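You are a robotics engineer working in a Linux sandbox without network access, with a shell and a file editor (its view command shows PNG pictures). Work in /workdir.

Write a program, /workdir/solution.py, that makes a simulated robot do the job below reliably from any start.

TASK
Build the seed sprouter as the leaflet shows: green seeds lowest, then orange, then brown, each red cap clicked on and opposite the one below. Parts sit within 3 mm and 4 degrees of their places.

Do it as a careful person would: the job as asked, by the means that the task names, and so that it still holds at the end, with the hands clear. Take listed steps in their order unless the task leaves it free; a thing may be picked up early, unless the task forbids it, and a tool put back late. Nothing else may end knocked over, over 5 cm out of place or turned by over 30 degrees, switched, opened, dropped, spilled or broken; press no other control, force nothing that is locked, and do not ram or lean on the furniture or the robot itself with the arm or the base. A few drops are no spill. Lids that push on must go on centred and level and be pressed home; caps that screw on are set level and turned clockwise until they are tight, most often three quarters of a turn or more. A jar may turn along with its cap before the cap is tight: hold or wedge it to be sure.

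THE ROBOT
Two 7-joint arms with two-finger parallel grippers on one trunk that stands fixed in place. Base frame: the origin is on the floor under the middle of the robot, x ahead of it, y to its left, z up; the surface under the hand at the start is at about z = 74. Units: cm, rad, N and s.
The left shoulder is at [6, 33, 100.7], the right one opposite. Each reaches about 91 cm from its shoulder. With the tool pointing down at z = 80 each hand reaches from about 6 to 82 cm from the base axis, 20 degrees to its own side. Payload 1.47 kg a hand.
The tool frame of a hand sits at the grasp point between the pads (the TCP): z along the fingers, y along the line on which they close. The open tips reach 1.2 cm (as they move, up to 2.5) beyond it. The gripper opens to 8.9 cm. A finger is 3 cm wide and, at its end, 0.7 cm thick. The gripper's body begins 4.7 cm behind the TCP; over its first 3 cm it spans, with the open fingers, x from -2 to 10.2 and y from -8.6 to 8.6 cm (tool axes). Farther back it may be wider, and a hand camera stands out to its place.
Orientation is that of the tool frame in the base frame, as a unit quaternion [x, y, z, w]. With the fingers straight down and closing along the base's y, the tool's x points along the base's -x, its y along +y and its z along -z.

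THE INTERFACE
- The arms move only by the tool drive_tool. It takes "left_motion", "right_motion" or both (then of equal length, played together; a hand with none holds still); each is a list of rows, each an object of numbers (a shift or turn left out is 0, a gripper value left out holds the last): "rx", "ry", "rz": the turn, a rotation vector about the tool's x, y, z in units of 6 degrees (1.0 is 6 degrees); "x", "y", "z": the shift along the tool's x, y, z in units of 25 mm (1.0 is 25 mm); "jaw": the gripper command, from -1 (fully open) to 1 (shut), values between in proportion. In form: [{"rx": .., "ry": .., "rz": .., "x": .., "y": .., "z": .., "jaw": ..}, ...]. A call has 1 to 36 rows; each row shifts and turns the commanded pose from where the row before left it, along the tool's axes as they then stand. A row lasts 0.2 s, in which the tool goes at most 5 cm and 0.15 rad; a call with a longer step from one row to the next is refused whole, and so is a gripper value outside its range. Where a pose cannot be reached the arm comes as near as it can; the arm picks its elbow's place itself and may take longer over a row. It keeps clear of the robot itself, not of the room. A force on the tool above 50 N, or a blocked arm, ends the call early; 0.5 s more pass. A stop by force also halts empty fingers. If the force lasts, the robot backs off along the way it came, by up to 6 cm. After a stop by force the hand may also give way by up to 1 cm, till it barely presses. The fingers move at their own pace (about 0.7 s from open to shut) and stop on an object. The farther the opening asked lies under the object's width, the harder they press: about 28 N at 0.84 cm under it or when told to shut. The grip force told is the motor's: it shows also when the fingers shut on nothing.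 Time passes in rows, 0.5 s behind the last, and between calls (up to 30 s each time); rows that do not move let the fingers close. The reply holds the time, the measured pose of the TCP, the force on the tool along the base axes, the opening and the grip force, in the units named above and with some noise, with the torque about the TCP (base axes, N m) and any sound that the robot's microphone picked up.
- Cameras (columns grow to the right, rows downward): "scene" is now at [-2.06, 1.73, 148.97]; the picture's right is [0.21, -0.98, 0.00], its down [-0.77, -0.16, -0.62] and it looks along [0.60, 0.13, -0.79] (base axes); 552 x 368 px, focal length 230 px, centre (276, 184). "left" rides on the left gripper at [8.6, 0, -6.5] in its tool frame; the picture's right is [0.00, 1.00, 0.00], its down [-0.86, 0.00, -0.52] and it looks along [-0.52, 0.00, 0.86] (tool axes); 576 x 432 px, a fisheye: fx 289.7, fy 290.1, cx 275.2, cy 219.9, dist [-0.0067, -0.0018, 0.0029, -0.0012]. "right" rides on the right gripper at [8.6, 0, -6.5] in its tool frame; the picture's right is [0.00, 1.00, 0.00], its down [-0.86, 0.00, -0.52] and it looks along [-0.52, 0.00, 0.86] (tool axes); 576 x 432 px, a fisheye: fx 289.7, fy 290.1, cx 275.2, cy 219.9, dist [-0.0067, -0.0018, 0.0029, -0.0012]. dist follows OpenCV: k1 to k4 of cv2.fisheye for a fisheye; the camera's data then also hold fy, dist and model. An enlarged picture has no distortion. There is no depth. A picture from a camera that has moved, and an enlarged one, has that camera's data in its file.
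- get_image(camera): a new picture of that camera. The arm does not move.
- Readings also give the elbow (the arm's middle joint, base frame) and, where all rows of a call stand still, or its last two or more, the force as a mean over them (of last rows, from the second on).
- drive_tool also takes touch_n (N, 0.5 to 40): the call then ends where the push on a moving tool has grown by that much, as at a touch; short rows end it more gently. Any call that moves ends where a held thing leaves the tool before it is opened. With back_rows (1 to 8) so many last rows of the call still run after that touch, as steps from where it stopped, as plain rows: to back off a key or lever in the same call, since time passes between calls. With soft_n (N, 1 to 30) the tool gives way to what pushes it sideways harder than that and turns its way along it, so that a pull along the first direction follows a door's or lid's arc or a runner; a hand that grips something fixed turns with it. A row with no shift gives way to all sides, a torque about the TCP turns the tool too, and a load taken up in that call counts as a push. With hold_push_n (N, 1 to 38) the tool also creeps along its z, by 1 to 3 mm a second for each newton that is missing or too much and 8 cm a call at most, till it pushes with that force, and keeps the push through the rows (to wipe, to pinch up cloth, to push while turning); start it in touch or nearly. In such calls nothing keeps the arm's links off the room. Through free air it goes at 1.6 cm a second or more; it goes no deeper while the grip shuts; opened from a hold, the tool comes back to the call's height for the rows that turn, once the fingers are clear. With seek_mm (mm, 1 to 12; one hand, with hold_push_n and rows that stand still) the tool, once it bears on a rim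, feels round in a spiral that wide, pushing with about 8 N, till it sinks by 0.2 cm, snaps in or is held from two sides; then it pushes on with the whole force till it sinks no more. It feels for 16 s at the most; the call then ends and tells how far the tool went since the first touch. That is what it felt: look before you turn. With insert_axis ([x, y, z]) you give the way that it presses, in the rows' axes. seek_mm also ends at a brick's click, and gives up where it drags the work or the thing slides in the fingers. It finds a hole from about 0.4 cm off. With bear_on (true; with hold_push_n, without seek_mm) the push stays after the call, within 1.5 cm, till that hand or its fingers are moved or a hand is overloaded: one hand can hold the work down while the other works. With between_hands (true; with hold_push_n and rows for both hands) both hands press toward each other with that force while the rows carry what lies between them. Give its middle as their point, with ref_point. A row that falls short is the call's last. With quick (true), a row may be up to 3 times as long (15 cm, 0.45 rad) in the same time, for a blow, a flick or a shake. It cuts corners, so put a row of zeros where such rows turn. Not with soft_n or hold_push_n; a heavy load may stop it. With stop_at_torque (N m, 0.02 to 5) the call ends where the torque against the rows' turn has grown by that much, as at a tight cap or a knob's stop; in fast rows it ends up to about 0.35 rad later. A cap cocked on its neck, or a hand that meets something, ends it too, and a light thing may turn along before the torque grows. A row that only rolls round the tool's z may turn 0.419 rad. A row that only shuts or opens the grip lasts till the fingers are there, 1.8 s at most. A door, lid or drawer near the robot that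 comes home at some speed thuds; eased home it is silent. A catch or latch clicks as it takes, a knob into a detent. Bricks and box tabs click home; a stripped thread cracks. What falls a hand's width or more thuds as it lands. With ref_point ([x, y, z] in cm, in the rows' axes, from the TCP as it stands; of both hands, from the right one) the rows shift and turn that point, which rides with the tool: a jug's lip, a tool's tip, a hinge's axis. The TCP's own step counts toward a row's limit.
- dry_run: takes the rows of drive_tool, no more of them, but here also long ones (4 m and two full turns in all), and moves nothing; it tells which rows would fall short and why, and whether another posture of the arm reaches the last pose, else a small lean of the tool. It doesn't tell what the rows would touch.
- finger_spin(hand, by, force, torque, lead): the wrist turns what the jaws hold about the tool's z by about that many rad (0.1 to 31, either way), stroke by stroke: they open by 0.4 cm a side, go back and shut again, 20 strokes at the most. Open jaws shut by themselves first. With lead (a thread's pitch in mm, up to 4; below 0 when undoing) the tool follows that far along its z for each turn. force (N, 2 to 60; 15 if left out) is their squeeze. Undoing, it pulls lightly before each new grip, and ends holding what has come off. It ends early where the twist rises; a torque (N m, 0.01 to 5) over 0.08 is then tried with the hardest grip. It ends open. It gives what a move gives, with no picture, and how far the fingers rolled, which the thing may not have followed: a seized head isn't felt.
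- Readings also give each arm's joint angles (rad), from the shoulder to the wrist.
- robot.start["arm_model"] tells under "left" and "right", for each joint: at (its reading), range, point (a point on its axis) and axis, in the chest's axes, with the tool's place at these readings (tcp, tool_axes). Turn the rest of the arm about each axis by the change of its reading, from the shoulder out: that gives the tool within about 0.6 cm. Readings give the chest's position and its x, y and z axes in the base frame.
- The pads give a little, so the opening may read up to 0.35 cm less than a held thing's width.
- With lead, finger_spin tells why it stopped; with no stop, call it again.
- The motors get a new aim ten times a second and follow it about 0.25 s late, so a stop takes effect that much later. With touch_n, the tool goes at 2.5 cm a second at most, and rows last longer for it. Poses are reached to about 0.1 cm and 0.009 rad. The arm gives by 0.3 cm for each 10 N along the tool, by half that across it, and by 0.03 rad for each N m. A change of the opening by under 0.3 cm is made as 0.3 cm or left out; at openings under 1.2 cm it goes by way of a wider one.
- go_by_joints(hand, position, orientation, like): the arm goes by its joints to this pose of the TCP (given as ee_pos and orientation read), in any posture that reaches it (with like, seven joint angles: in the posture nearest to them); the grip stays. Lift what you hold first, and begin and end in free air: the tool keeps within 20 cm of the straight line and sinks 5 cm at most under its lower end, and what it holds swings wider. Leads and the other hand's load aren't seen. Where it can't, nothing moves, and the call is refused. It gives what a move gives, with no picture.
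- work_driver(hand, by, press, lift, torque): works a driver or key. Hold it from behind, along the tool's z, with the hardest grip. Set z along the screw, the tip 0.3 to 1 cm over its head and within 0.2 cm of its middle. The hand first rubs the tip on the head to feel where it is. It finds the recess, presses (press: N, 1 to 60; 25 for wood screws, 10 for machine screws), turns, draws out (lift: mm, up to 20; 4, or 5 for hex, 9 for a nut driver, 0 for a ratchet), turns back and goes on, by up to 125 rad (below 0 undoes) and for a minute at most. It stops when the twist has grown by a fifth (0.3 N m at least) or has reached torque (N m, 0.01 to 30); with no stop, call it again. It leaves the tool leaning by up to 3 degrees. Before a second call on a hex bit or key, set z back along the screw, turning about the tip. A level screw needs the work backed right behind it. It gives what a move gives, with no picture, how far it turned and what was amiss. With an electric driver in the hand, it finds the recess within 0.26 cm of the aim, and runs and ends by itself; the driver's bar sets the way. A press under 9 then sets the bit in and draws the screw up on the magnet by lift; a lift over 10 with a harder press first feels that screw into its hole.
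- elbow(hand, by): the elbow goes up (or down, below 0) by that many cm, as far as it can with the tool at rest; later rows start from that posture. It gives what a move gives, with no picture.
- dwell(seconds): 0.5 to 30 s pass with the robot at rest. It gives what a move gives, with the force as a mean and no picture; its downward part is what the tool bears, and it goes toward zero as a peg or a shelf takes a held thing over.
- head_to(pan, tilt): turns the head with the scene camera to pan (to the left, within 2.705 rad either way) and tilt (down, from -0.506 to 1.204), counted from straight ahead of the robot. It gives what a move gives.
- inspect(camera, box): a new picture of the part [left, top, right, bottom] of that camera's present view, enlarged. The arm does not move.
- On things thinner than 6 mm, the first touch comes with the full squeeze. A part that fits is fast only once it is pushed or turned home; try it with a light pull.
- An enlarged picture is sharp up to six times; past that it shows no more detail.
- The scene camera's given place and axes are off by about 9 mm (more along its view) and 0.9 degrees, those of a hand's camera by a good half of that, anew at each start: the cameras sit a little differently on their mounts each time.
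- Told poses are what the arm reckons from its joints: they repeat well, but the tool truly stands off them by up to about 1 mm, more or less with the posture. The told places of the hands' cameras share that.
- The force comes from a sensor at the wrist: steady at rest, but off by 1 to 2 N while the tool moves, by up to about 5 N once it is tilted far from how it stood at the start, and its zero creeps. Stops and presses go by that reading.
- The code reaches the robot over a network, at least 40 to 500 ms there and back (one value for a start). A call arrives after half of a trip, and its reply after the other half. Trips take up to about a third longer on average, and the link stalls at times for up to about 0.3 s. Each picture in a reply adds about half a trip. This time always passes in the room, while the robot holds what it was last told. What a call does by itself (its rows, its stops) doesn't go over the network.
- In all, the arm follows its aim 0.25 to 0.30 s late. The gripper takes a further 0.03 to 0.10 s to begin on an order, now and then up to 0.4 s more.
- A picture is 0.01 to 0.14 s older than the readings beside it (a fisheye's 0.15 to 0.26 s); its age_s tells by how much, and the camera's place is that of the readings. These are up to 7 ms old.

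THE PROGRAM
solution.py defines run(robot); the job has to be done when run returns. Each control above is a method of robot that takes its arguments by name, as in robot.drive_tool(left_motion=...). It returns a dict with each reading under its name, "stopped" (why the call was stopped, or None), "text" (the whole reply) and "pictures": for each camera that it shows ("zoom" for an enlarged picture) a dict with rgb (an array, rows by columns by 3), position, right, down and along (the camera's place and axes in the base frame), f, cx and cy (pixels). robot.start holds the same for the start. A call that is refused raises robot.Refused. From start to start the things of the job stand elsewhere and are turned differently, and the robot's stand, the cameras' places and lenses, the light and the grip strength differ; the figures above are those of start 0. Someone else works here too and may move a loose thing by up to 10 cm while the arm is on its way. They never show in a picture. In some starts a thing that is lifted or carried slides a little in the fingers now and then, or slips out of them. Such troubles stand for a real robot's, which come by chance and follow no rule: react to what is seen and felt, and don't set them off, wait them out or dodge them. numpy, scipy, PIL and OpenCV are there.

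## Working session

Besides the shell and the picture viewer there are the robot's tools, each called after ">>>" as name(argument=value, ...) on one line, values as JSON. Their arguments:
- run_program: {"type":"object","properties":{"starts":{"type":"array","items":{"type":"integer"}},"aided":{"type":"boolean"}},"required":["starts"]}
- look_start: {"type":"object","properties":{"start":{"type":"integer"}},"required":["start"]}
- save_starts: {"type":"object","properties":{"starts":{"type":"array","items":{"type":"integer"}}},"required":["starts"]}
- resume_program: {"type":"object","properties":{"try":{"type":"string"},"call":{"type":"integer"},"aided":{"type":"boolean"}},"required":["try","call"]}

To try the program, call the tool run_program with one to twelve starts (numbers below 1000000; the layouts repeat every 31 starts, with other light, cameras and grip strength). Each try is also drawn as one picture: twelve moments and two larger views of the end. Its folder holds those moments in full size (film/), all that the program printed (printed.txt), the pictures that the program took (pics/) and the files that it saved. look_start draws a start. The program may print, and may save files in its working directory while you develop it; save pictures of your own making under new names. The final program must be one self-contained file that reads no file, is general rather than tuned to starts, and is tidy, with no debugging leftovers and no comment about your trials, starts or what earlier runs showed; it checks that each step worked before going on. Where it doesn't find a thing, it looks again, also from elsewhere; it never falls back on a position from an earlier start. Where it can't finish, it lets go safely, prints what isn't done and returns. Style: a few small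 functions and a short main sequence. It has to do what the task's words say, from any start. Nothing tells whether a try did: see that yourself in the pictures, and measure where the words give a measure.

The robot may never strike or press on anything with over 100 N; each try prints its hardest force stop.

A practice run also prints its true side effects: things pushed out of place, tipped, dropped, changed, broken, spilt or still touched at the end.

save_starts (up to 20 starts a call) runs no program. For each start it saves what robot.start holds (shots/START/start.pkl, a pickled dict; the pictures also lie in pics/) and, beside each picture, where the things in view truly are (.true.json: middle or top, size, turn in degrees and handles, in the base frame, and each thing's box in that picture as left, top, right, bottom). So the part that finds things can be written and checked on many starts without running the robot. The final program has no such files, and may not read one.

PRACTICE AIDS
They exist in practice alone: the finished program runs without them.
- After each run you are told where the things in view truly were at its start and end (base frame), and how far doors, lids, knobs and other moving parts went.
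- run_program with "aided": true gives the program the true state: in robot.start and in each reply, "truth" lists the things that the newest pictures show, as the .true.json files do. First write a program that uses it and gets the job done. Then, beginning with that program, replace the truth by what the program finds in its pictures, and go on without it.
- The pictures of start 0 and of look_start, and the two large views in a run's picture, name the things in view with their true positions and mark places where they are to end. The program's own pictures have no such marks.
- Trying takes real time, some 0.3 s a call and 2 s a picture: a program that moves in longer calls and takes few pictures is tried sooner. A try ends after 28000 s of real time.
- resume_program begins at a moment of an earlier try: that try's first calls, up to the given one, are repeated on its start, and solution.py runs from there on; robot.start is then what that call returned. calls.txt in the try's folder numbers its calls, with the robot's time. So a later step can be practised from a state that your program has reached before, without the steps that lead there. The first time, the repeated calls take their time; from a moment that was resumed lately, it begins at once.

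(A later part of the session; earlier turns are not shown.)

View /workdir/runs/012_start4/film.png

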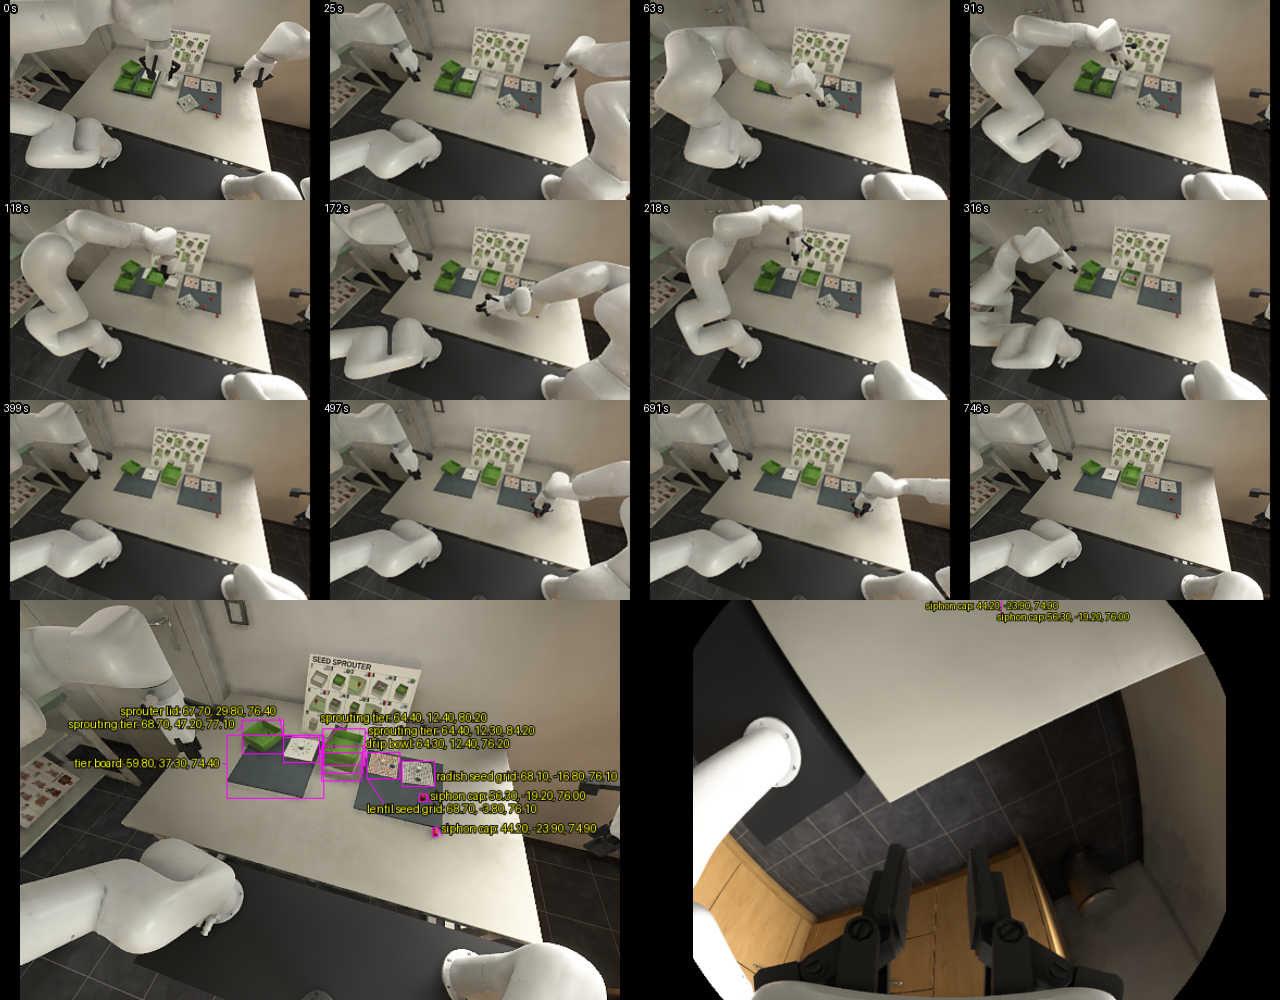

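```bash
cd /workdir && ls runs/012_start4/ | head -50; ls runs/012_start4/pics | grep -v json | tail -12; cat mont.py; cat vz.py
```

```text
calls.txt
film
film.png
fit0064_tier_K.pkl
fit0071_bowl_K.pkl
fit0071_tier_H.pkl
fit0091_cap_K.pkl
fit0113_cap_K.pkl
fit0121_cap_H.pkl
fit0121_tier_K.pkl
fit0155_grid_K.pkl
fit0162_grid_H.pkl
fit0162_tier_K.pkl
fit0177_tier_K.pkl
fit0184_tier_H.pkl
fit0184_tier_K.pkl
fit0205_cap_K.pkl
fit0225_cap_K.pkl
fit0245_cap_K.pkl
fit0265_cap_K.pkl
fit0285_cap_K.pkl
fit0305_cap_K.pkl
fit0325_cap_K.pkl
fit0345_cap_K.pkl
fit0365_cap_K.pkl
fit0385_cap_K.pkl
log.txt
pics
printed.txt
solution.py
391_zoom.png
400_left.png
404_right.png
405_zoom.png
408_right.png
412_zoom.png
421_left.png
425_right.png
426_zoom.png
429_right.png
433_zoom.png
442_left.png
import sys, cv2, numpy as np
# mont.py out ncols size files...
out, nc, sz = sys.argv[1], int(sys.argv[2]), int(sys.argv[3])
ims=[]
for f in sys.argv[4:]:
    im=cv2.imread(f); k=sz/max(im.shape[:2]); im=cv2.resize(im,None,fx=k,fy=k,interpolation=cv2.INTER_AREA if k<1 else cv2.INTER_CUBIC)
    cv2.putText(im,f.split('/')[-1][:-4],(3,14),0,0.45,(0,255,255),1); ims.append(im)
H=max(i.shape[0] for i in ims); W=max(i.shape[1] for i in ims)
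ims=[cv2.copyMakeBorder(i,0,H-i.shape[0],0,W-i.shape[1],0) for i in ims]
while len(ims)%nc: ims.append(np.zeros_like(ims[0]))
cv2.imwrite(out,np.vstack([np.hstack(ims[i:i+nc]) for i in range(0,len(ims),nc)]))
import sys,pickle
exec(open('final.py').read())
def show(f,size=480):
    pic,mount,blinds,part,doubt,about=pickle.load(open(f,'rb')); v=View(pic,mount,blinds); part=Part(*part)
    p,share=fit(v,part,doubt,about); im=cv2.cvtColor(pic['rgb'],cv2.COLOR_RGB2BGR); k=size/im.shape[1]; im=cv2.resize(im,None,fx=k,fy=k,interpolation=cv2.INTER_CUBIC)
    if part.kind=='cap':
        model=np.vstack([ring(r,z,36) for r,z in CAP_PROFILE])
        for q,c in((part,(255,128,0)),(p,(0,255,255))):
            cv2.polylines(im,[cv2.convexHull(((v.project(apply(q.frame,model))+.5)*k).astype(np.int32))],1,c,1)
    else:
        e=trace(v,p,0.02)
        for u in e[1]: cv2.circle(im,tuple(((u+.5)*k).astype(int)),1,(0,0,255),-1)
        for q,c in((part,(255,128,0)),(p,(0,255,255))):
            for j in range(4):
                sh=SHAPES[p.kind]; side=q.frame@frame(yaw=90*j); h=sh.skirt if apply(inv(side),v.eye)[0]>sh.size/2 else sh.edge
                for u in v.project(apply(side,sheet([sh.size/2],np.linspace(-.5,.5,7)*sh.size,h)[:,0])): cv2.circle(im,tuple(((u+.5)*k).astype(int)),2,c,1)
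    cv2.putText(im,f.split('/')[-2][-7:]+f.split('/')[-1][3:-4]+f' {share:.2f}',(3,14),0,0.5,(0,255,255),1)
    return cv2.copyMakeBorder(im,0,size-im.shape[0],0,0,0)
if __name__=='__main__':
    n,size=int(sys.argv[1]),int(sys.argv[2]); ims=[show(f,size) for f in sys.argv[3:]]
    while len(ims)%n: ims.append(ims[0]*0)
    cv2.imwrite('a.png',np.vstack([np.hstack(ims[i:i+n]) for i in range(0,len(ims),n)]))
```

```bash
cd /workdir && for k in 1 2 3; do echo == $k; grep -e MISHAP -e '~ d' -e REFUSED -e Error runs/012_start$k/log.txt | cut -c1-170; done
```

```text
== 1
 110   !! MISHAP fit_in the tier does not go into its place
 178   !! MISHAP fit_in the tier does not go into its place
 265    ~ drive_tool stopped in row 6 (right hand): the held thing left the tool
 265    !! MISHAP set_down the cap slipped out of the fingers
 284   !! MISHAP take the fingers missed the cap
 349   ~ drive_tool None heard: snap
 366   ~ drive_tool stopped in row 9 (left hand): the held thing left the tool
 366   !! MISHAP take the grid slipped out of the fingers
 489   ~ drive_tool None heard: snap
 599   ~ drive_tool None heard: snap
 608   ~ dry ['row 1, 2, 3, 4 (row 1: joint 1 at its end (1 is at the shoulder); short by 2.0 cm and 0.105 rad; another posture of the arm reaches the last pose)']
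== 2
 138   ~ drive_tool None heard: snap
 249   ~ drive_tool None heard: snap
 266   ~ drive_tool stopped in row 9 (left hand): the held thing left the tool
 266   !! MISHAP take the grid slipped out of the fingers
 367    ~ drive_tool stopped in row 5 (left hand): the held thing left the tool
 367    !! MISHAP set_down the cap slipped out of the fingers
 395    ~ drive_tool stopped in row 32 (left hand): the arm was blocked (forearm on something outside)
 395    !! MISHAP set_down the left arm was stopped: stopped in row 32 (left hand): the arm was blocked (forearm on something outside); the commanded pose is now the meas
 464   ~ drive_tool None heard: snap
 486    ~ drive_tool stopped in row 8 (right hand): the held thing left the tool
 486    !! MISHAP take the grid slipped out of the fingers
== 3
 144   ~ drive_tool None heard: snap
 256   ~ drive_tool None heard: snap
 265   ~ dry ['row 1, 2, 3 (row 1: joint 1 at its end (1 is at the shoulder); short by 0.8 cm and 0.087 rad; another posture of the arm reaches the last pose)']
 345   ~ dry ['row 1, 2, 3 (row 1: joint 1 at its end (1 is at the shoulder); short by 1.1 cm and 0.07 rad; another posture of the arm reaches the last pose)']
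 346   ~ dry ['row 1, 2, 3 (row 1: joint 1 at its end (1 is at the shoulder); short by 1.2 cm and 0.087 rad; another posture of the arm reaches the last pose)']
 347   ~ dry ['row 2, 3, 4 (row 2: joint 1 at its end (1 is at the shoulder); short by 1.1 cm and 0.14 rad; another posture of the arm reaches the last pose)']
 348   ~ dry ['row 1, 2, 3 (row 1: joint 1 at its end (1 is at the shoulder); short by 1.0 cm and 0.035 rad; another posture of the arm reaches the last pose)']
 349   ~ dry ['row 2, 3, 4 (row 2: joint 1 at its end (1 is at the shoulder); short by 1.3 cm and 0.244 rad; another posture of the arm reaches the last pose)']
 350   ~ dry ['row 2, 3, 4 (row 2: joint 1 at its end (1 is at the shoulder); short by 1.3 cm and 0.157 rad; another posture of the arm reaches the last pose)']
 351   ~ dry ['row 3, 4, 5 (row 3: joint 1 at its end (1 is at the shoulder); short by 2.1 cm and 0.506 rad; another posture of the arm reaches the last pose)']
 352   ~ dry ['row 2, 3, 4 (row 2: joint 1 at its end (1 is at the shoulder); short by 1.7 cm and 0.314 rad; another posture of the arm reaches the last pose)']
 353   ~ dry ['row 3, 4, 5 (row 3: joint 1 at its end (1 is at the shoulder); short by 2.9 cm and 0.89 rad; another posture of the arm reaches the last pose)']
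 385   ~ drive_tool None heard: snap
 403    !! MISHAP take the fingers met something on their way to the grid
 422    !! MISHAP take the fingers met something on their way to the grid
```

```bash
cd /workdir && python3 mont.py a.png 2 500 runs/012_start4/pics/425_right.png runs/012_start4/pics/426_zoom.png runs/012_start4/pics/429_right.png runs/012_start4/pics/433_zoom.png; grep -v -e scan -e plan -e press runs/012_start1/log.txt | cut -c1-170 | sed -n 1,75p
```

```text
  25 < calibrate right [6] = None [-0.28 -0.35 -0.26  0.7   0.5  -0.01]
  47 < calibrate left [6] = None [-0.3   0.46  0.1   0.42 -0.26 -0.57]
  50 < study = bowl(57.73 27.73 76.27 | 1.2 -0.0 -0.0) err[0.03 0.03 0.07] 0.2 tt0
  50 > install tier None
  53  < study = tier(48.26 43.85 77.13 | -0.8 -0.4 0.1) err[-0.04  0.05  0.03] 0.2 tt0
  57   fit KNOWN tier(48.17 43.72 77.09 | -0.9 -0.3 0.0) err[-0.13 -0.08 -0.01] 0.1 tt0 share 0.85 step [-0.09 -0.13 -0.05 -0.03  0.03 -0.06]
  59   < feel [ 48.2  49.6  79.8 179.1   0.3  -0. ] = 0.12 off [0.02 0.03] F [0.6 0.2 0.3]
  64   fit HELD tier(46.20 21.56 88.89 | 1.2 -0.1 -0.3) err[-0.   -0.04  0.09] 0.2 tt0 share 0.87 step [-0.05 -0.03  0.02  0.33 -0.18 -0.06]
  64   fit KNOWN bowl(57.77 27.74 76.25 | 1.1 -0.0 -0.0) err[0.07 0.04 0.05] 0.1 tt0 share 1.00 step [ 0.04  0.01 -0.02 -0.1  -0.01 -0.01]
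  67   < feel [  57.6   33.6   82.7 -179.2    0.2   -0.2] 0.14 = 0.91 off [0.02 0.01] F [-0.5  0.2  0.1]
  70   fit HELD tier(46.31 21.59 88.95 | 1.3 0.1 -0.4) err[-0.09 -0.01  0.05] 0.3 tt0 share 0.85 step [ 0.01 -0.03  0.   -0.13  0.08 -0.02]
  70   fit KNOWN bowl(57.77 27.75 76.30 | 1.2 -0.0 -0.0) err[0.07 0.05 0.1 ] 0.2 tt0 share 1.00 step [ 0.    0.01  0.04  0.09 -0.02 -0.  ]
  73   < feel [  57.6   33.6   82.7 -179.     0.1   -0.1] 0.14 = 0.81 off [ 0.   -0.01] F [ 0.1 -0.1 -0.3]
  76   fit HELD tier(46.30 21.61 88.94 | 1.2 0.1 -0.5) err[-0.1  -0.09  0.04] 0.2 tt0 share 0.87 step [-0.01  0.   -0.04  0.   -0.15  0.12]
  76   fit KNOWN bowl(57.79 27.74 76.26 | 1.2 -0.0 0.0) err[-0.01  0.04  0.06] 0.2 tt0 share 1.00 step [ 0.01 -0.01 -0.04  0.02 -0.02  0.01]
  79   < feel [  57.5   33.6   82.7 -178.9    0.2   -0.3] 0.14 = 0.77 off [ 0.   -0.04] F [ 0.3  0.  -0.7]
  82   fit HELD tier(46.43 21.72 88.88 | 1.6 0.1 -0.4) err[-0.07 -0.08  0.08] 0.6 tt0 share 0.71 step [ 0.03  0.01 -0.    0.17 -0.02  0.19]
  82   fit KNOWN bowl(57.74 27.77 76.28 | 0.9 -0.0 -0.0) err[0.04 0.07 0.08] -0.1 tt0 share 1.00 step [-0.05  0.04  0.02 -0.31 -0.02 -0.01]
  85   < feel [  57.8   33.6   82.8 -179.4    0.3   -0.4] 0.14 = 0.95 off [-0.02  0.02] F [-0.8  0.5  0.7]
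  88   fit HELD tier(46.30 21.77 88.91 | 1.3 0.3 -0.3) err[-0.1  -0.03  0.01] 0.3 tt1 share 0.74 step [-0.01  0.01 -0.03 -0.17 -0.06  0.06]
  88   fit KNOWN bowl(57.79 27.76 76.27 | 0.9 -0.0 0.0) err[0.09 0.06 0.07] -0.1 tt0 share 1.00 step [ 0.04 -0.01 -0.01  0.02 -0.01  0.  ]
  91   < feel [  57.7   33.5   82.8 -179.2    0.3   -0.5] 0.14 = 0.82 off [0.   0.03] F [-0.4  0.3  0.4]
  94   fit HELD tier(46.32 21.57 88.87 | 1.2 0.3 -0.4) err[-0.08 -0.03  0.07] 0.2 tt1 share 0.73 step [ 0.02  0.   -0.02 -0.06 -0.    0.04]
  94   fit KNOWN bowl(57.78 27.76 76.26 | 1.1 -0.0 0.0) err[-0.02  0.06  0.06] 0.1 tt0 share 1.00 step [-0.    0.   -0.    0.16 -0.01  0.02]
  97   < feel [  57.7   33.8   82.8 -179.     0.3   -0.6] 0.14 = 0.95 off [-0.    0.02] F [-0.1  0.2  0.3]
 100   fit HELD tier(46.33 21.62 88.82 | 1.4 0.2 -0.2) err[-0.07 -0.08  0.02] 0.4 tt1 share 0.76 step [-0.01 -0.02  0.01  0.18  0.02  0.02]
 100   fit KNOWN bowl(57.80 27.78 76.27 | 1.0 -0.0 0.0) err[0.   0.08 0.07] -0.0 tt0 share 1.00 step [ 0.02  0.02  0.01 -0.09 -0.02  0.  ]
 103   < feel [  57.4   33.6   82.8 -179.3    0.3   -0.6] 0.14 = 0.87 off [0.   0.02] F [1.  0.6 0.5]
 106   fit HELD tier(46.30 21.65 88.91 | 1.4 0.2 -0.6) err[-0.1  -0.05  0.01] 0.4 tt0 share 0.78 step [ 0.01 -0.01 -0.02 -0.04  0.06 -0.05]
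 106   fit KNOWN bowl(57.76 27.78 76.24 | 1.0 -0.0 0.0) err[-0.04  0.08  0.04] -0.0 tt0 share 1.00 step [-0.05 -0.   -0.03 -0.01 -0.02  0.  ]
 109   < feel [  58.    33.6   82.8 -179.2    0.2   -0.5] 0.14 = 0.95 off [0.04 0.05] F [0.  0.6 0.4]
 110   !! MISHAP fit_in the tier does not go into its place
 113   < feel [ 48.3  49.6  78.5 179.2   0.3  -0.2] 0.12 2.50 = 1.52 off [ 0.   -0.03] F [0.4 0.1 0.4]
 118  < inspect = None
 121  < study = tier(48.30 43.84 77.17 | -0.6 -0.3 0.0) err[0.   0.04 0.07] 0.4 tt0
 125   fit KNOWN tier(48.17 43.69 77.04 | -0.7 -0.2 0.0) err[-0.13 -0.11 -0.06] 0.3 tt0 share 0.72 step [-0.13 -0.15 -0.13 -0.14  0.02 -0.  ]
 127   < feel [ 48.2  49.6  79.7 179.3   0.2  -0. ] = -0.02 off [0.01 0.02] F [0.3 0.  0.1]
 132   fit HELD tier(46.36 21.71 89.15 | 1.2 -0.4 -0.3) err[-0.04 -0.09  0.05] 0.2 tt0 share 0.84 step [-0.03 -0.03  0.05 -0.22 -0.08  0.12]
 132   fit KNOWN bowl(57.73 27.77 76.22 | 1.0 -0.0 0.0) err[-0.07  0.07  0.02] -0.0 tt0 share 1.00 step [-0.05 -0.01 -0.05 -0.08 -0.01  0.  ]
 135   < feel [  57.6   33.6   82.4 -179.2   -0.2   -0.4] 0.14 = 0.92 off [0.06 0.02] F [ 0.6 -0.2  0.4]
 138   fit HELD tier(46.24 21.63 89.13 | 1.4 -0.2 -0.5) err[-0.06 -0.07  0.03] 0.4 tt0 share 0.84 step [ 0.02  0.02 -0.04  0.03  0.03 -0.03]
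 138   fit KNOWN bowl(57.76 27.77 76.23 | 1.0 -0.0 0.0) err[-0.04  0.07  0.03] -0.0 tt0 share 1.00 step [ 0.03 -0.    0.    0.   -0.01  0.01]
 141   < feel [  57.7   33.6   82.5 -179.2   -0.2   -0.4] 0.14 = 0.88 off [-0.   -0.01] F [ 0.6 -0.2  0.1]
 144   fit HELD tier(46.25 21.64 89.21 | 1.3 -0.1 -0.8) err[-0.05 -0.06  0.01] 0.3 tt0 share 0.78 step [-0.    0.02 -0.01 -0.08 -0.15  0.08]
 144   fit KNOWN bowl(57.79 27.77 76.22 | 1.1 -0.0 0.0) err[-0.01  0.07  0.02] 0.1 tt0 share 1.00 step [ 0.03 -0.   -0.    0.13 -0.03  0.01]
 147   < feel [  57.5   33.6   82.5 -179.    -0.1   -0.5] 0.14 = 0.86 off [0.02 0.01] F [ 0.8  0.  -1.1]
 150   fit HELD tier(46.31 21.56 89.00 | 1.8 -0.5 -0.7) err[-0.09 -0.04 -0.  ] 0.8 tt0 share 0.86 step [ 0.01 -0.03 -0.01  0.14 -0.05  0.08]
 150   fit KNOWN bowl(57.67 27.90 76.20 | 0.9 -0.0 0.0) err[-0.03 -0.    0.  ] -0.1 tt0 share 1.00 step [-0.12  0.13 -0.02 -0.25 -0.02  0.  ]
 153   < feel [  57.8   33.8   82.5 -179.4   -0.    -0.6] 0.14 = 0.94 off [0.   0.02] F [-0.7  0.2  1.2]
 156   fit HELD tier(46.16 21.73 89.00 | 1.2 0.0 -0.5) err[-0.04 -0.07  0.1 ] 0.2 tt0 share 0.68 step [ 0.02  0.02 -0.    0.03  0.22  0.2 ]
 156   fit KNOWN bowl(57.72 27.91 76.28 | 1.1 -0.0 0.0) err[0.02 0.01 0.08] 0.1 tt0 share 0.99 step [ 0.04  0.01  0.07  0.19 -0.02  0.01]
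 159   < feel [  57.7   33.6   82.5 -179.3   -0.2   -0.8] 0.14 = 0.87 off [0.05 0.12] F [-0.3 -0.1  1.4]
 162   fit HELD tier(46.23 21.80 88.56 | 1.5 0.2 0.1) err[-0.07 -0.1   0.06] 0.5 tt1 share 0.69 step [-0.02  0.01 -0.45 -0.06 -0.35 -0.62]
 162   fit KNOWN bowl(57.79 27.95 76.28 | 0.8 -0.0 0.0) err[-0.01  0.05  0.08] -0.2 tt0 share 1.00 step [ 0.08  0.03 -0.   -0.25 -0.03  0.  ]
 165   < feel [  57.7   34.    83.  -179.5    0.1   -0.2] 0.14 = 1.00 off [-0.03  0.03] F [0.3 0.1 0.6]
 168   fit HELD tier(46.31 21.85 88.65 | 1.2 0.0 -0.1) err[-0.09 -0.05  0.05] 0.2 tt0 share 0.87 step [ 0.04 -0.02 -0.02 -0.07  0.11 -0.04]
 168   fit KNOWN bowl(57.76 27.95 76.23 | 0.8 -0.0 -0.0) err[-0.04  0.05  0.03] -0.2 tt0 share 1.00 step [-0.04  0.   -0.04 -0.02 -0.02 -0.  ]
 171   < feel [  57.4   33.8   83.  -179.4    0.    -0.1] 0.14 = 0.88 off [0.05 0.02] F [1.6 0.1 0.2]
 174   fit HELD tier(46.26 21.84 88.58 | 1.4 0.1 -0.1) err[-0.04 -0.06  0.08] 0.4 tt1 share 0.87 step [-0.01  0.02 -0.02  0.04 -0.05  0.18]
 174   fit KNOWN bowl(57.76 27.93 76.25 | 0.7 -0.0 0.0) err[0.06 0.03 0.05] -0.3 tt0 share 1.00 step [ 0.   -0.02  0.02 -0.06 -0.02  0.  ]
 177   < feel [  58.    33.8   83.  -179.5    0.1   -0.3] 0.14 = 0.97 off [-0.01  0.  ] F [0.1 0.2 0.6]
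 178   !! MISHAP fit_in the tier does not go into its place
 181   < feel [ 48.3  49.6  78.3 178.9  -0.   -0.3] 0.12 2.50 = 2.02 off [-0.02  0.09] F [ 0.8 -0.3  0. ]
 186  < inspect = None
 189  < study = tier(48.22 43.86 77.15 | -0.9 -0.2 -0.1) err[0.02 0.06 0.05] 0.1 tt0
 193   fit KNOWN tier(48.12 43.85 77.16 | -1.1 -0.3 0.0) err[-0.08  0.05  0.06] -0.1 tt0 share 0.91 step [-0.11 -0.01  0.02 -0.2  -0.15  0.16]
 195   < feel [ 48.   38.   79.9 178.9   0.3  -0. ] = -0.05 off [-0.    0.03] F [0.9 0.  0.2]
 200   fit HELD tier(46.00 33.61 89.18 | 0.6 0.8 0.1) err[-0.1   0.01  0.18] 0.6 tt1 share 0.86 step [-0.03 -0.03  0.01  0.13 -0.5   0.05]
 200   fit KNOWN bowl(57.76 27.93 76.27 | 0.7 -0.0 -0.0) err[0.06 0.03 0.07] -0.3 tt0 share 1.00 step [ 0.04  0.05 -0.   -0.12 -0.02 -0.01]
 203   < feel [  57.8   22.    82.5 -179.5    1.     0.1] 0.14 = 0.87 off [-0.02 -0.01] F [ 0.1 -0.5 -0.2]
 206   fit HELD tier(46.09 33.69 89.10 | 0.6 0.7 0.1) err[-0.01 -0.01  0.1 ] 0.6 tt1 share 0.88 step [-0.03 -0.    0.02  0.01  0.05 -0.03]
 206   fit KNOWN bowl(57.79 27.91 76.29 | 0.7 -0.0 -0.0) err[0.09 0.01 0.09] -0.3 tt0 share 0.99 step [ 0.03 -0.01  0.02  0.02 -0.01 -0.  ]
 209   < feel [  57.8   22.    82.5 -179.5    0.9    0.1] 0.14 = 0.92 off [ 0.02 -0.08] F [0.  0.2 0.1]
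 212   fit HELD tier(46.02 33.64 89.22 | 1.1 0.7 0.2) err[-0.08  0.04  0.12] 0.1 tt1 share 0.85 step [ 0.04  0.01  0.02 -0.18 -0.01  0.08]
 212   fit KNOWN bowl(57.76 27.91 76.29 | 0.8 -0.0 -0.0) err[0.06 0.01 0.09] -0.2 tt0 share 1.00 step [-0.03 -0.01  0.01  0.06 -0.   -0.  ]
```

View /workdir/a.png

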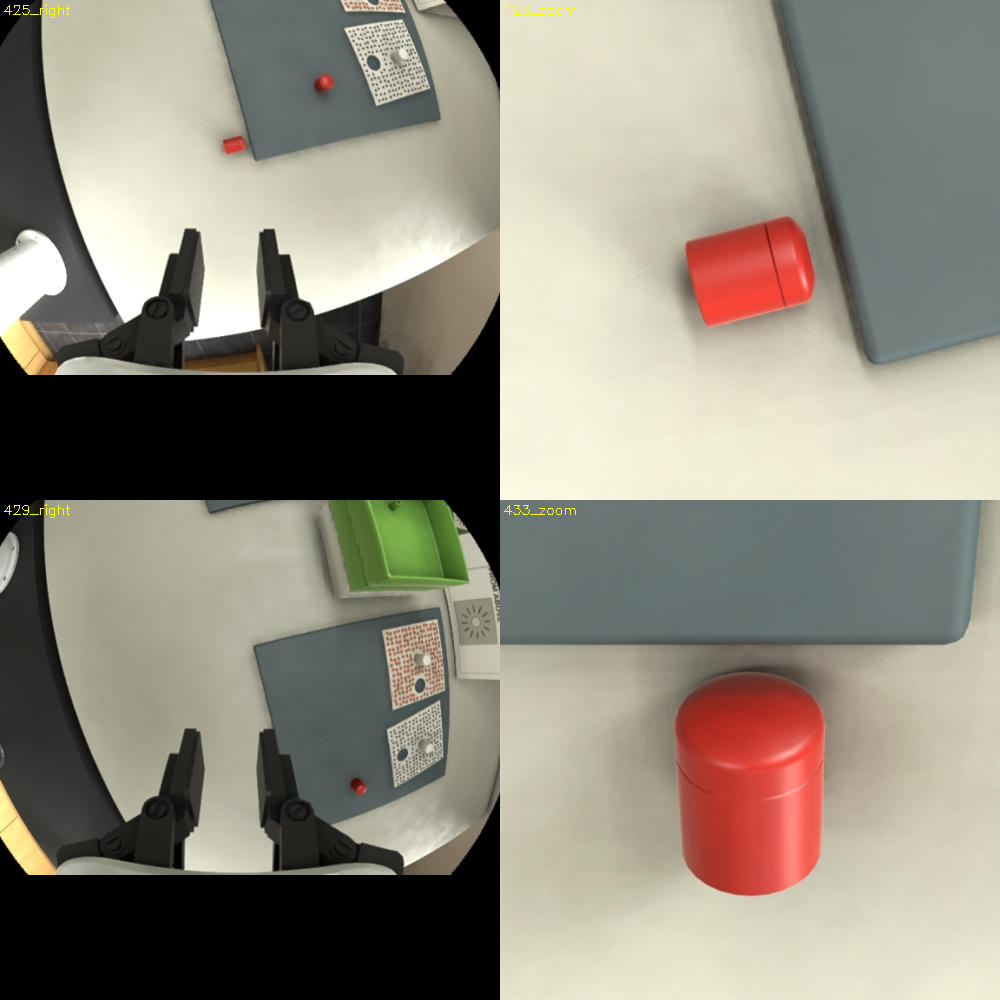

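```bash
cd /workdir && for k in 1 2 3 4; do echo == $k; grep -v -e scan -e plan -e press runs/012_start$k/log.txt | grep -A2 -e 'HELD tier' -e 'HELD lid' | grep -v -e '^--' | cut -c1-150 | tail -n +$([ $k = 1 ] && echo 49 || echo 1); done
```

```text
== 1
 200   fit HELD tier(46.00 33.61 89.18 | 0.6 0.8 0.1) err[-0.1   0.01  0.18] 0.6 tt1 share 0.86 step [-0.03 -0.03  0.01  0.13 -0.5   0.05]
 200   fit KNOWN bowl(57.76 27.93 76.27 | 0.7 -0.0 -0.0) err[0.06 0.03 0.07] -0.3 tt0 share 1.00 step [ 0.04  0.05 -0.   -0.12 -0.02 -0.01]
 203   < feel [  57.8   22.    82.5 -179.5    1.     0.1] 0.14 = 0.87 off [-0.02 -0.01] F [ 0.1 -0.5 -0.2]
 206   fit HELD tier(46.09 33.69 89.10 | 0.6 0.7 0.1) err[-0.01 -0.01  0.1 ] 0.6 tt1 share 0.88 step [-0.03 -0.    0.02  0.01  0.05 -0.03]
 206   fit KNOWN bowl(57.79 27.91 76.29 | 0.7 -0.0 -0.0) err[0.09 0.01 0.09] -0.3 tt0 share 0.99 step [ 0.03 -0.01  0.02  0.02 -0.01 -0.  ]
 209   < feel [  57.8   22.    82.5 -179.5    0.9    0.1] 0.14 = 0.92 off [ 0.02 -0.08] F [0.  0.2 0.1]
 212   fit HELD tier(46.02 33.64 89.22 | 1.1 0.7 0.2) err[-0.08  0.04  0.12] 0.1 tt1 share 0.85 step [ 0.04  0.01  0.02 -0.18 -0.01  0.08]
 212   fit KNOWN bowl(57.76 27.91 76.29 | 0.8 -0.0 -0.0) err[0.06 0.01 0.09] -0.2 tt0 share 1.00 step [-0.03 -0.01  0.01  0.06 -0.   -0.  ]
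 215   < feel [  57.7   22.    82.5 -179.2    0.9    0. ] 0.14 = 0.48 off [ 0.04 -0.01] F [0.8 0.2 0.1]
 419   fit HELD tier(46.19 21.90 93.18 | -178.6 -0.5 0.5) err[-0.11 -0.1   0.08] 0.4 tt0 share 0.93 step [ 0.15  0.03 -0.03  0.11  0.02  0.09]
 419   fit KNOWN tier(57.83 28.05 80.23 | 1.2 -0.0 0.0) err[0.03 0.05 0.03] 0.2 tt0 share 1.00 step [ 0.01  0.05  0.   -0.06 -0.01  0.01]
 422   < feel [  57.9   33.9   86.6 -179.     0.4   -0.1] 0.14 = 0.40 off [-0.02 -0.  ] F [ 0.6  0.2 -0.3]
 530   fit HELD tier(46.04 33.84 97.18 | 0.8 0.0 -0.1) err[-0.06  0.04  0.18] -0.2 tt0 share 0.90 step [-0.07 -0.03  0.09  0.41 -0.48 -0.  ]
 530   fit KNOWN tier(57.79 28.17 84.29 | -179.1 0.0 -0.0) err[-0.01  0.07  0.09] -0.1 tt0 share 1.00 step [ 0.06  0.04  0.03  0.03 -0.02  0.01]
 533   < feel [  57.8   22.3   90.5 -179.2    0.4    0.1] 0.14 = 0.46 off [ 0.01 -0.09] F [ 1.3  0.2 -0.5]
 667   fit HELD lid(46.03 27.98 101.58 | 0.7 0.2 0.4) err[-0.07 -0.02  0.08] -0.3 tt0 share 0.95 step [ 0.03 -0.02  0.04 -0.05 -0.31 -0.15]
 667   fit KNOWN tier(57.72 28.13 88.30 | 0.9 -0.0 0.0) err[0.02 0.03 0.1 ] -0.1 tt0 share 1.00 step [ 0.06  0.02  0.09 -0.03 -0.02  0.  ]
 670   < feel [  57.7   28.1   93.2 -179.1    0.3    0.2] 0.14 = 0.37 off [-0.02  0.05] F [ 1.8  0.  -0.5]
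== 2
  71   fit HELD tier(52.41 24.16 89.05 | -90.8 0.2 -0.8) err[0.01 0.16 0.05] 0.2 tt0 share 0.59 step [-0.02 -0.12  0.02 -0.22 -0.45 -0.57]
  71   fit KNOWN bowl(63.93 18.06 76.23 | -0.6 0.0 0.0) err[0.03 0.16 0.03] 0.4 tt0 share 1.00 step [ 0.06  0.02 -0.05  0.03  0.01  0.01]
  74   < feel [ 63.8  12.1  82.4 179.6   0.7   0.2] 0.14 = 0.51 off [-0.04 -0.01] F [0.1 0.  0.4]
 179   fit HELD tier(69.77 29.56 92.97 | 89.9 -0.3 -0.5) err[0.07 0.16 0.07] -0.1 tt0 share 0.75 step [-0.02 -0.11 -0.01  0.15 -0.37 -0.48]
 179   fit KNOWN tier(63.91 17.94 80.17 | -90.1 0.0 -0.0) err[ 0.01  0.04 -0.03] -0.1 tt0 share 1.00 step [ 0.06  0.01 -0.01 -0.02  0.    0.  ]
 182   < feel [58.  17.9 86.4 89.8  0.4  0.4] 0.14 = 0.37 off [0.06 0.  ] F [0.  0.4 0.3]
 316   fit HELD tier(52.42 12.28 97.09 | -89.9 -0.1 -0.4) err[0.02 0.08 0.09] 0.1 tt0 share 0.73 step [-0.01 -0.12  0.04 -0.01 -0.34 -0.03]
 316   fit KNOWN tier(63.90 18.08 84.27 | 89.9 -0.0 0.0) err[-0.    0.18  0.07] -0.1 tt0 share 1.00 step [0.05 0.08 0.08 0.11 0.03 0.01]
 319   < feel [ 63.9  23.8  90.5 179.8   0.3  -0.1] 0.14 = 0.48 off [0.04 0.  ] F [-0.1  0.7  0.6]
 562   fit HELD lid(52.42 18.29 101.76 | -1.6 -0.0 -0.2) err[0.02 0.09 0.06] 0.4 tt1 share 0.98 step [ 0.02 -0.05  0.02 -0.01 -0.24 -0.13]
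 562   fit KNOWN tier(64.23 17.87 88.26 | -91.4 0.0 -0.0) err[0.03 0.17 0.06] 0.6 tt0 share 1.00 step [0.07 0.07 0.04 0.04 0.03 0.01]
 565   < feel [ 64.3  17.8  93.1 178.5   0.3   0.1] 0.14 = 0.39 off [ 0.01 -0.01] F [0.2 0.3 1. ]
== 3
  64   fit HELD tier(47.83 35.94 89.08 | 165.3 -0.3 -0.3) err[-0.07  0.04 -0.02] 0.3 tt1 share 0.93 step [ 0.08 -0.09 -0.05 -0.09 -0.33 -0.28]
  64   fit KNOWN bowl(57.56 27.21 76.23 | 75.1 -0.0 -0.0) err[0.06 0.01 0.03] 0.1 tt0 share 1.00 step [-0.05  0.02  0.03 -0.07 -0.    0.01]
  67   < feel [ 56.1  21.5  82.5 165.2   0.2   0.5] 0.14 = 0.85 off [0.03 0.05] F [-0.6  0.8 -0.3]
  70   fit HELD tier(47.83 35.95 89.12 | 165.0 -0.1 -0.4) err[-0.07  0.05  0.02] -0.0 tt0 share 0.91 step [ 0.01  0.02  0.02 -0.02  0.04 -0.05]
  70   fit KNOWN bowl(57.62 27.22 76.25 | 75.1 -0.0 0.0) err[0.12 0.02 0.05] 0.1 tt0 share 1.00 step [ 0.05  0.01  0.02  0.01 -0.    0.02]
  73   < feel [ 56.2  21.5  82.5 165.2   0.2   0.6] 0.14 = 0.86 off [-0.01 -0.04] F [-0.9  0.3  0. ]
  76   fit HELD tier(47.93 36.04 89.04 | 164.9 -0.1 -0.6) err[-0.07  0.04 -0.06] -0.1 tt0 share 0.94 step [-0.    0.02 -0.04 -0.03  0.08 -0.02]
  76   fit KNOWN bowl(57.62 27.19 76.24 | 75.0 0.0 -0.0) err[ 0.12 -0.01  0.04] 0.0 tt0 share 1.00 step [ 0.01 -0.03 -0.01 -0.04 -0.02 -0.01]
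  79   < feel [ 56.   21.5  82.5 165.2   0.1   0.6] 0.14 = 0.29 off [ 0.04 -0.04] F [0.1 0.6 0.2]
 185   fit HELD tier(49.10 17.43 92.98 | -14.8 0.1 0.0) err[ 0.   -0.07 -0.02] 0.2 tt0 share 0.97 step [-0.03  0.05  0.07  0.37 -0.1  -0.28]
 185   fit KNOWN tier(57.65 27.20 80.14 | 165.1 0.0 -0.0) err[ 0.05  0.   -0.06] 0.1 tt0 share 1.00 step [-0.07  0.02 -0.03  0.01 -0.01  0.01]
 188   < feel [  63.3   25.7   86.4 -105.     0.1    0.2] 0.14 = 0.45 off [0.04 0.06] F [0.5 0.4 0.7]
 332   fit HELD tier(49.72 35.53 95.06 | 165.3 -0.1 -0.2) err[ 0.02  0.03 -0.04] 0.3 tt0 share 0.97 step [-0.03 -0.04 -0.01  0.21  0.01 -0.4 ]
 332   fit KNOWN tier(57.72 27.30 84.20 | -14.6 0.0 -0.0) err[ 0.12 -0.   -0.  ] 0.4 tt0 share 1.00 step [ 0.    0.02  0.01  0.03  0.03 -0.01]
 335   < feel [ 55.9  21.6  90.8 165.3  12.1   0.1] 0.14 = 0.34 off [ 0.01 -0.05] F [0.7 0.9 0.4]
 490   fit HELD lid(46.54 30.28 101.64 | -14.4 0.1 0.2) err[0.04 0.08 0.04] -0.4 tt0 share 1.00 step [-0.04 -0.    0.03  0.1   0.15  0.13]
 490   fit KNOWN tier(57.70 27.27 88.25 | 165.3 0.0 -0.0) err[0.1  0.07 0.05] 0.3 tt0 share 1.00 step [-0.02  0.03  0.05  0.06 -0.04  0.02]
 493   < feel [ 57.7  27.2  93.1 164.9  -0.    0.2] 0.14 = 0.37 off [ 0.03 -0.01] F [ 0.5  1.1 -0.3]
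== 4
  71   fit HELD tier(53.13 19.43 89.07 | -95.5 -0.2 -0.1) err[-0.07  0.03  0.07] -0.5 tt0 share 0.85 step [ 0.06  0.02  0.02  0.37 -0.27 -0.04]
  71   fit KNOWN bowl(64.25 12.42 76.23 | 84.5 -0.0 -0.0) err[-0.05  0.02  0.03] 0.5 tt0 share 1.00 step [ 0.    0.02 -0.02  0.02 -0.02  0.02]
  74   < feel [ 63.8   6.6  82.5 174.4   0.2  -0.1] 0.14 = 0.50 off [-0.01  0.02] F [ 0.2 -1.   0.4]
 184   fit HELD tier(71.25 23.89 93.02 | 85.4 -0.2 -0.2) err[-0.05  0.19  0.12] 0.4 tt0 share 0.99 step [ 0.14  0.17 -0.    0.1   0.07  0.01]
 184   fit KNOWN tier(64.30 12.49 80.17 | -95.3 -0.0 0.0) err[-0.1   0.09 -0.03] -0.3 tt0 share 1.00 step [-0.06  0.01  0.03 -0.07 -0.01 -0.02]
 187   < feel [58.6 12.8 86.4 84.6  0.4  0.2] 0.14 = 0.45 off [ 0.01 -0.01] F [-0.4  0.2  0.8]
```

```bash
cd /workdir && grep -v -e press runs/012_start2/log.txt | awk '$1>=350 && $1<=420' | cut -c1-230; sed -n 390,400p runs/012_start2/calls.txt | cut -c1-200; ls runs/012_start2/film; echo; grep -v -e press runs/012_start3/log.txt | awk '$1>=390 && $1<=470' | cut -c1-230
```

```text
 350  < inspect = None
 353   < scan [36.41  8.73 74.87] = (left, view) c36,9 gb68,-17 l65,37
 354  < study = cap(36.28 8.94 74.70 | -168.0 88.8 0.0) err[-0.02  0.14 -0.2 ] -5.0 tt88
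 354  < plan = None
 357   < scan (44, 4) = (left, view) c36,9 gb68,-17 l65,37
 358   < plan = left grip[  -1.9   -0.     2.2 -180.    76.8    0. ] goal[  40.6   -1.1   74.6 -105.     8.8   -0. ]
 361    fit KNOWN cap(36.35 8.88 74.88 | -167.8 88.8 0.0) err[ 0.05  0.08 -0.02] -4.8 tt88 share 1.00 step [ 0.07 -0.07  0.18  0.23 -0.02  0.  ]
 363    < feel [ 35.4   8.7  76.8  12.2 -12.   -0. ] = -0.06 off [-0.01  0.01] F [0.1 0.3 0.2]
 367    ~ drive_tool stopped in row 5 (left hand): the held thing left the tool
 367    !! MISHAP set_down the cap slipped out of the fingers
 372  < inspect = None
 375  < scan (56, 46) = (left, view) l65,37 gb68,-17
 378  < scan (56, 16) = (left, view) c43,11 l65,37 gb68,-17
 381   < scan [43.11 11.08 75.6 ] = (left, view) c43,11 l65,37 gb68,-17
 382  < study = cap(42.93 11.19 74.70 | 59.2 88.7 0.0) err[-0.07  0.09 -0.2 ] 1.2 tt88
 382  < plan = None
 385   < scan (44, 4) = (left, view) c43,11 l65,37 gb68,-17
 386   < plan = left grip[ -1.9   0.    2.2 179.9  76.7  -0. ] goal[  40.6    1.3   74.6 -104.9    8.7    0. ]
 389    fit KNOWN cap(43.00 11.11 74.87 | 59.3 88.7 0.0) err[ 0.    0.01 -0.03] 1.3 tt88 share 1.00 step [ 0.07 -0.08  0.17  0.18  0.01 -0.01]
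 391    < feel [  43.5   11.9   76.8 -120.7  -12.    -0. ] = -0.06 off [0.03 0.02] F [-0.1  0.5  1.3]
 395    ~ drive_tool stopped in row 32 (left hand): the arm was blocked (forearm on something outside)
 395    !! MISHAP set_down the left arm was stopped: stopped in row 32 (left hand): the arm was blocked (forearm on something outside); the commanded pose is now the measured one
 398    < feel [  43.4   11.8   75.4 -120.2  -12.2   -0.2] 0.12 2.50 = 1.48 off [-0.03 -0.06] F [-0.4  0.4  0.6]
 403  < inspect = None
 406   < scan [42.97 11.05 74.85] = (left, view) c43,11 l65,37 gb68,-17
 407  < study = cap(42.84 11.07 74.66 | 59.9 88.7 0.0) err[-0.06  0.17 -0.24] 0.9 tt88
 407  < plan = None
 410   < scan (44, 4) = (left, view) c43,11 l65,37 gb68,-17
 411   < plan = left grip[ -1.9   0.    2.2 179.9  76.7  -0. ] goal[  38.1    1.4   74.6 -104.9    8.7    0. ]
 414    fit KNOWN cap(42.90 11.00 74.86 | 60.0 88.8 0.0) err[-0.    0.1  -0.04] 1.0 tt88 share 1.00 step [ 0.06 -0.07  0.2   0.17  0.01 -0.02]
 416    < feel [  43.4   11.8   76.8 -120.   -12.    -0. ] = -0.01 off [0.04 0.01] F [-0.4  0.4  0.4]
390 807.2 s drive_tool
391 812.4 s drive_tool
392 813.7 s drive_tool
393 814.9 s drive_tool
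394 817.5 s drive_tool
395 825.5 s drive_tool
396 832.8 s drive_tool
397 834.4 s drive_tool
398 840.2 s drive_tool
399 841.4 s drive_tool
400 844.0 s drive_tool
00_0s.png
01_41s.png
02_85s.png
03_130s.png
04_190s.png
05_269s.png
06_432s.png
07_600s.png
08_787s.png
09_924s.png
10_1083s.png
11_1209s.png

 390  < inspect = cap(54.19 28.10 87.80 | -19.1 5.0 0.0) err[-0.11  0.    0.  ] -34.1 tt0
 390 > install grid brown
 393   < scan [77.75 -8.41 76.1 ] = (left, view) gb78,-8 l72,45
 393  < study = grid:brown(77.77 -8.42 76.09 | -76.8 0.1 0.0) err[ 0.07 -0.02 -0.01] 0.2 tt0
 393  < plan = None
 396   < scan (44, 4) = (left, view) gb78,-8 l72,45
 398   < plan = right grip[ -0.   -0.6   3.7 -90.   24.    0. ] goal[ 40.6   3.3  74.4 -76.8   0.1   0. ]
 401    fit KNOWN grid:brown(77.75 -8.48 76.07 | -76.8 0.1 0.0) err[ 0.05 -0.08 -0.03] 0.2 tt0 share 1.00 step [-0.03 -0.06 -0.01 -0.01  0.01 -0.01]
 403    < feel [  77.2   -8.6   78.5 -166.8   24.    -0.1] = 1.26 off [0.04 0.01] F [-0.2 -0.5  0.6]
 403    !! MISHAP take the fingers met something on their way to the grid
 409  < inspect = None
 412   < scan [77.77 -8.42 76.09] = (left, view) gb78,-8 l72,45
 412  < study = grid:brown(77.80 -8.49 76.11 | -76.7 0.1 0.0) err[0.1  0.01 0.01] 0.3 tt0
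 412  < plan = None
 415   < scan (44, 4) = (left, view) gb78,-8 l72,45
 417   < plan = right grip[ -0.   -0.6   3.7 -90.   24.    0. ] goal[40.7  3.4 74.4 13.3  0.1  0. ]
 420    fit KNOWN grid:brown(77.75 -8.57 76.07 | -76.9 0.1 0.0) err[ 0.05 -0.07 -0.03] 0.1 tt0 share 1.00 step [-0.06 -0.08 -0.04 -0.15  0.02 -0.02]
 422    < feel [  77.2   -8.7   78.5 -166.9   24.    -0.1] = 1.34 off [ 0.06 -0.01] F [-0.3 -0.4  0.8]
 422    !! MISHAP take the fingers met something on their way to the grid
 428  < inspect = None
 431   < scan [77.8  -8.49 76.11] = (left, view) gb78,-9 l72,45
 431  < study = grid:brown(77.83 -8.51 76.11 | -76.8 0.0 -0.1) err[ 0.13 -0.01  0.01] 0.2 tt0
 431  < plan = None
 434   < scan (44, 4) = (left, view) gb78,-9 l72,45
 436   < plan = right grip[ -0.   -0.6   3.7 -90.   24.    0. ] goal[ 35.7   3.3  74.4 -76.8   0.   -0.1]
 439    fit KNOWN grid:brown(77.78 -8.57 76.06 | -76.8 0.0 -0.1) err[ 0.08 -0.07 -0.04] 0.2 tt0 share 1.00 step [-0.04 -0.05 -0.04  0.01  0.01 -0.02]
 441    < feel [  77.2   -8.7   78.5 -166.8   23.9   -0. ] = -0.09 off [-0.03 -0.05] F [ 0.  -0.5  1.1]
 447    < feel [  35.1    3.2   76.6 -166.8   23.9   -0.1] 0.12 2.50 = 1.09 off [0.03 0.02] F [ 0.1 -0.6  0.9]
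 449  < restage = True
 453  < inspect = None
 456   < scan [35.76  3.32 75.25] = (left, view) gb36,3 l72,45
 456  < study = grid:brown(35.98 2.71 75.23 | -77.4 0.2 -0.2) err[ 0.08 -0.09 -0.07] 0.6 tt0
 457  < plan = left grip[0.  0.  3.3 0.  0.  0. ] goal[ 57.6  27.2  86.6 165.4   0.    0. ]
 460   fit KNOWN grid:brown(35.94 2.77 75.28 | -77.5 0.1 -0.1) err[ 0.04 -0.03 -0.02] 0.5 tt0 share 0.98 step [-0.04  0.06  0.05 -0.06 -0.06 -0.06]
 462   < feel [ 35.9   2.8  77.3 -77.5   0.1  -0.1] = -0.04 off [-0.01 -0.1 ] F [0.3 0.5 0. ]
 467   fit HELD grid:brown(46.25 30.28 101.79 | 166.1 -0.2 -0.1) err[-0.05 -0.02  0.09] 0.1 tt0 share 1.00 step [ 0.03 -0.04  0.07 -0.08 -0.14 -0.02]
 467   fit KNOWN tier(57.65 27.28 88.25 | 165.4 0.0 -0.0) err[0.15 0.08 0.05] 0.4 tt0 share 1.00 step [ 0.01  0.04  0.07  0.05 -0.03  0.01]
```

View /workdir/runs/012_start2/film.png

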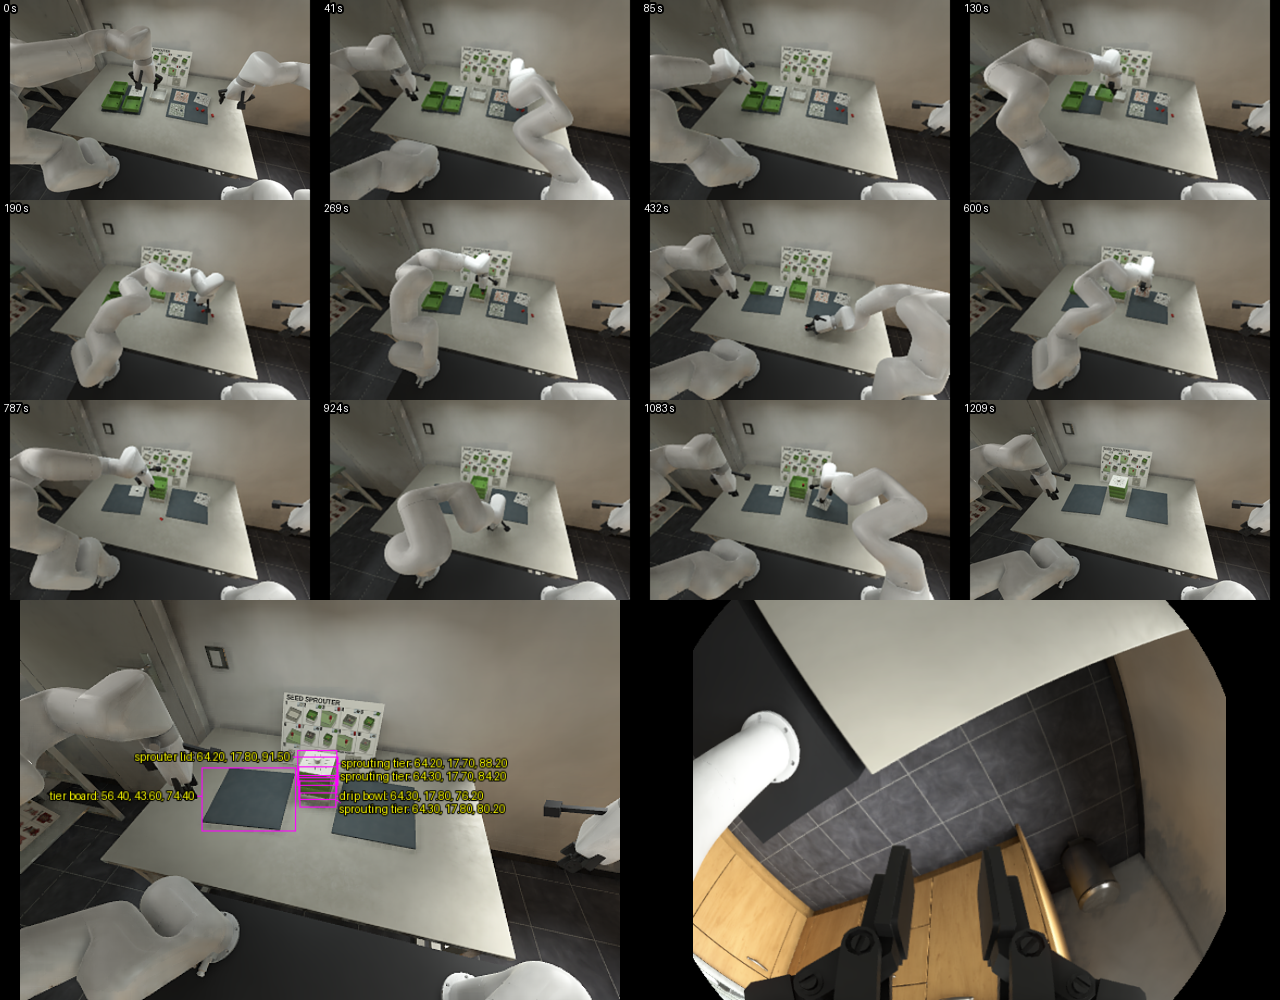

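```bash
cd /workdir && ls runs/012_start3/pics | grep -v json | tail -32 | tr '\n' ' '; python3 vz.py 2 560 runs/012_start3/fit0401_grid_K.pkl runs/012_start3/fit0439_grid_K.pkl; cp a.png b.png
cp solution.py keep_solution.py; cat > solution.py <<'EOF'
def run(robot):
    s=robot.start
    for k in ('left_ee_pos','left_orientation','left_joint angles','left_elbow'): print(k,s[k])
    robot.get_image(camera='scene'); robot.get_image(camera='right')
EOF
```

```text
370_left.png 377_left.png 386_left.png 389_left.png 390_zoom.png 403_zoom.png 411_left.png 412_zoom.png 420_left.png 421_zoom.png 437_left.png 438_zoom.png 441_left.png 444_left.png 449_right.png 458_left.png 461_left.png 464_left.png 469_right.png 478_left.png 481_left.png 484_left.png 489_right.png 504_left.png 507_left.png 512_left.png 519_left.png 528_left.png 531_left.png 536_left.png 543_left.png 551_left.png 
```

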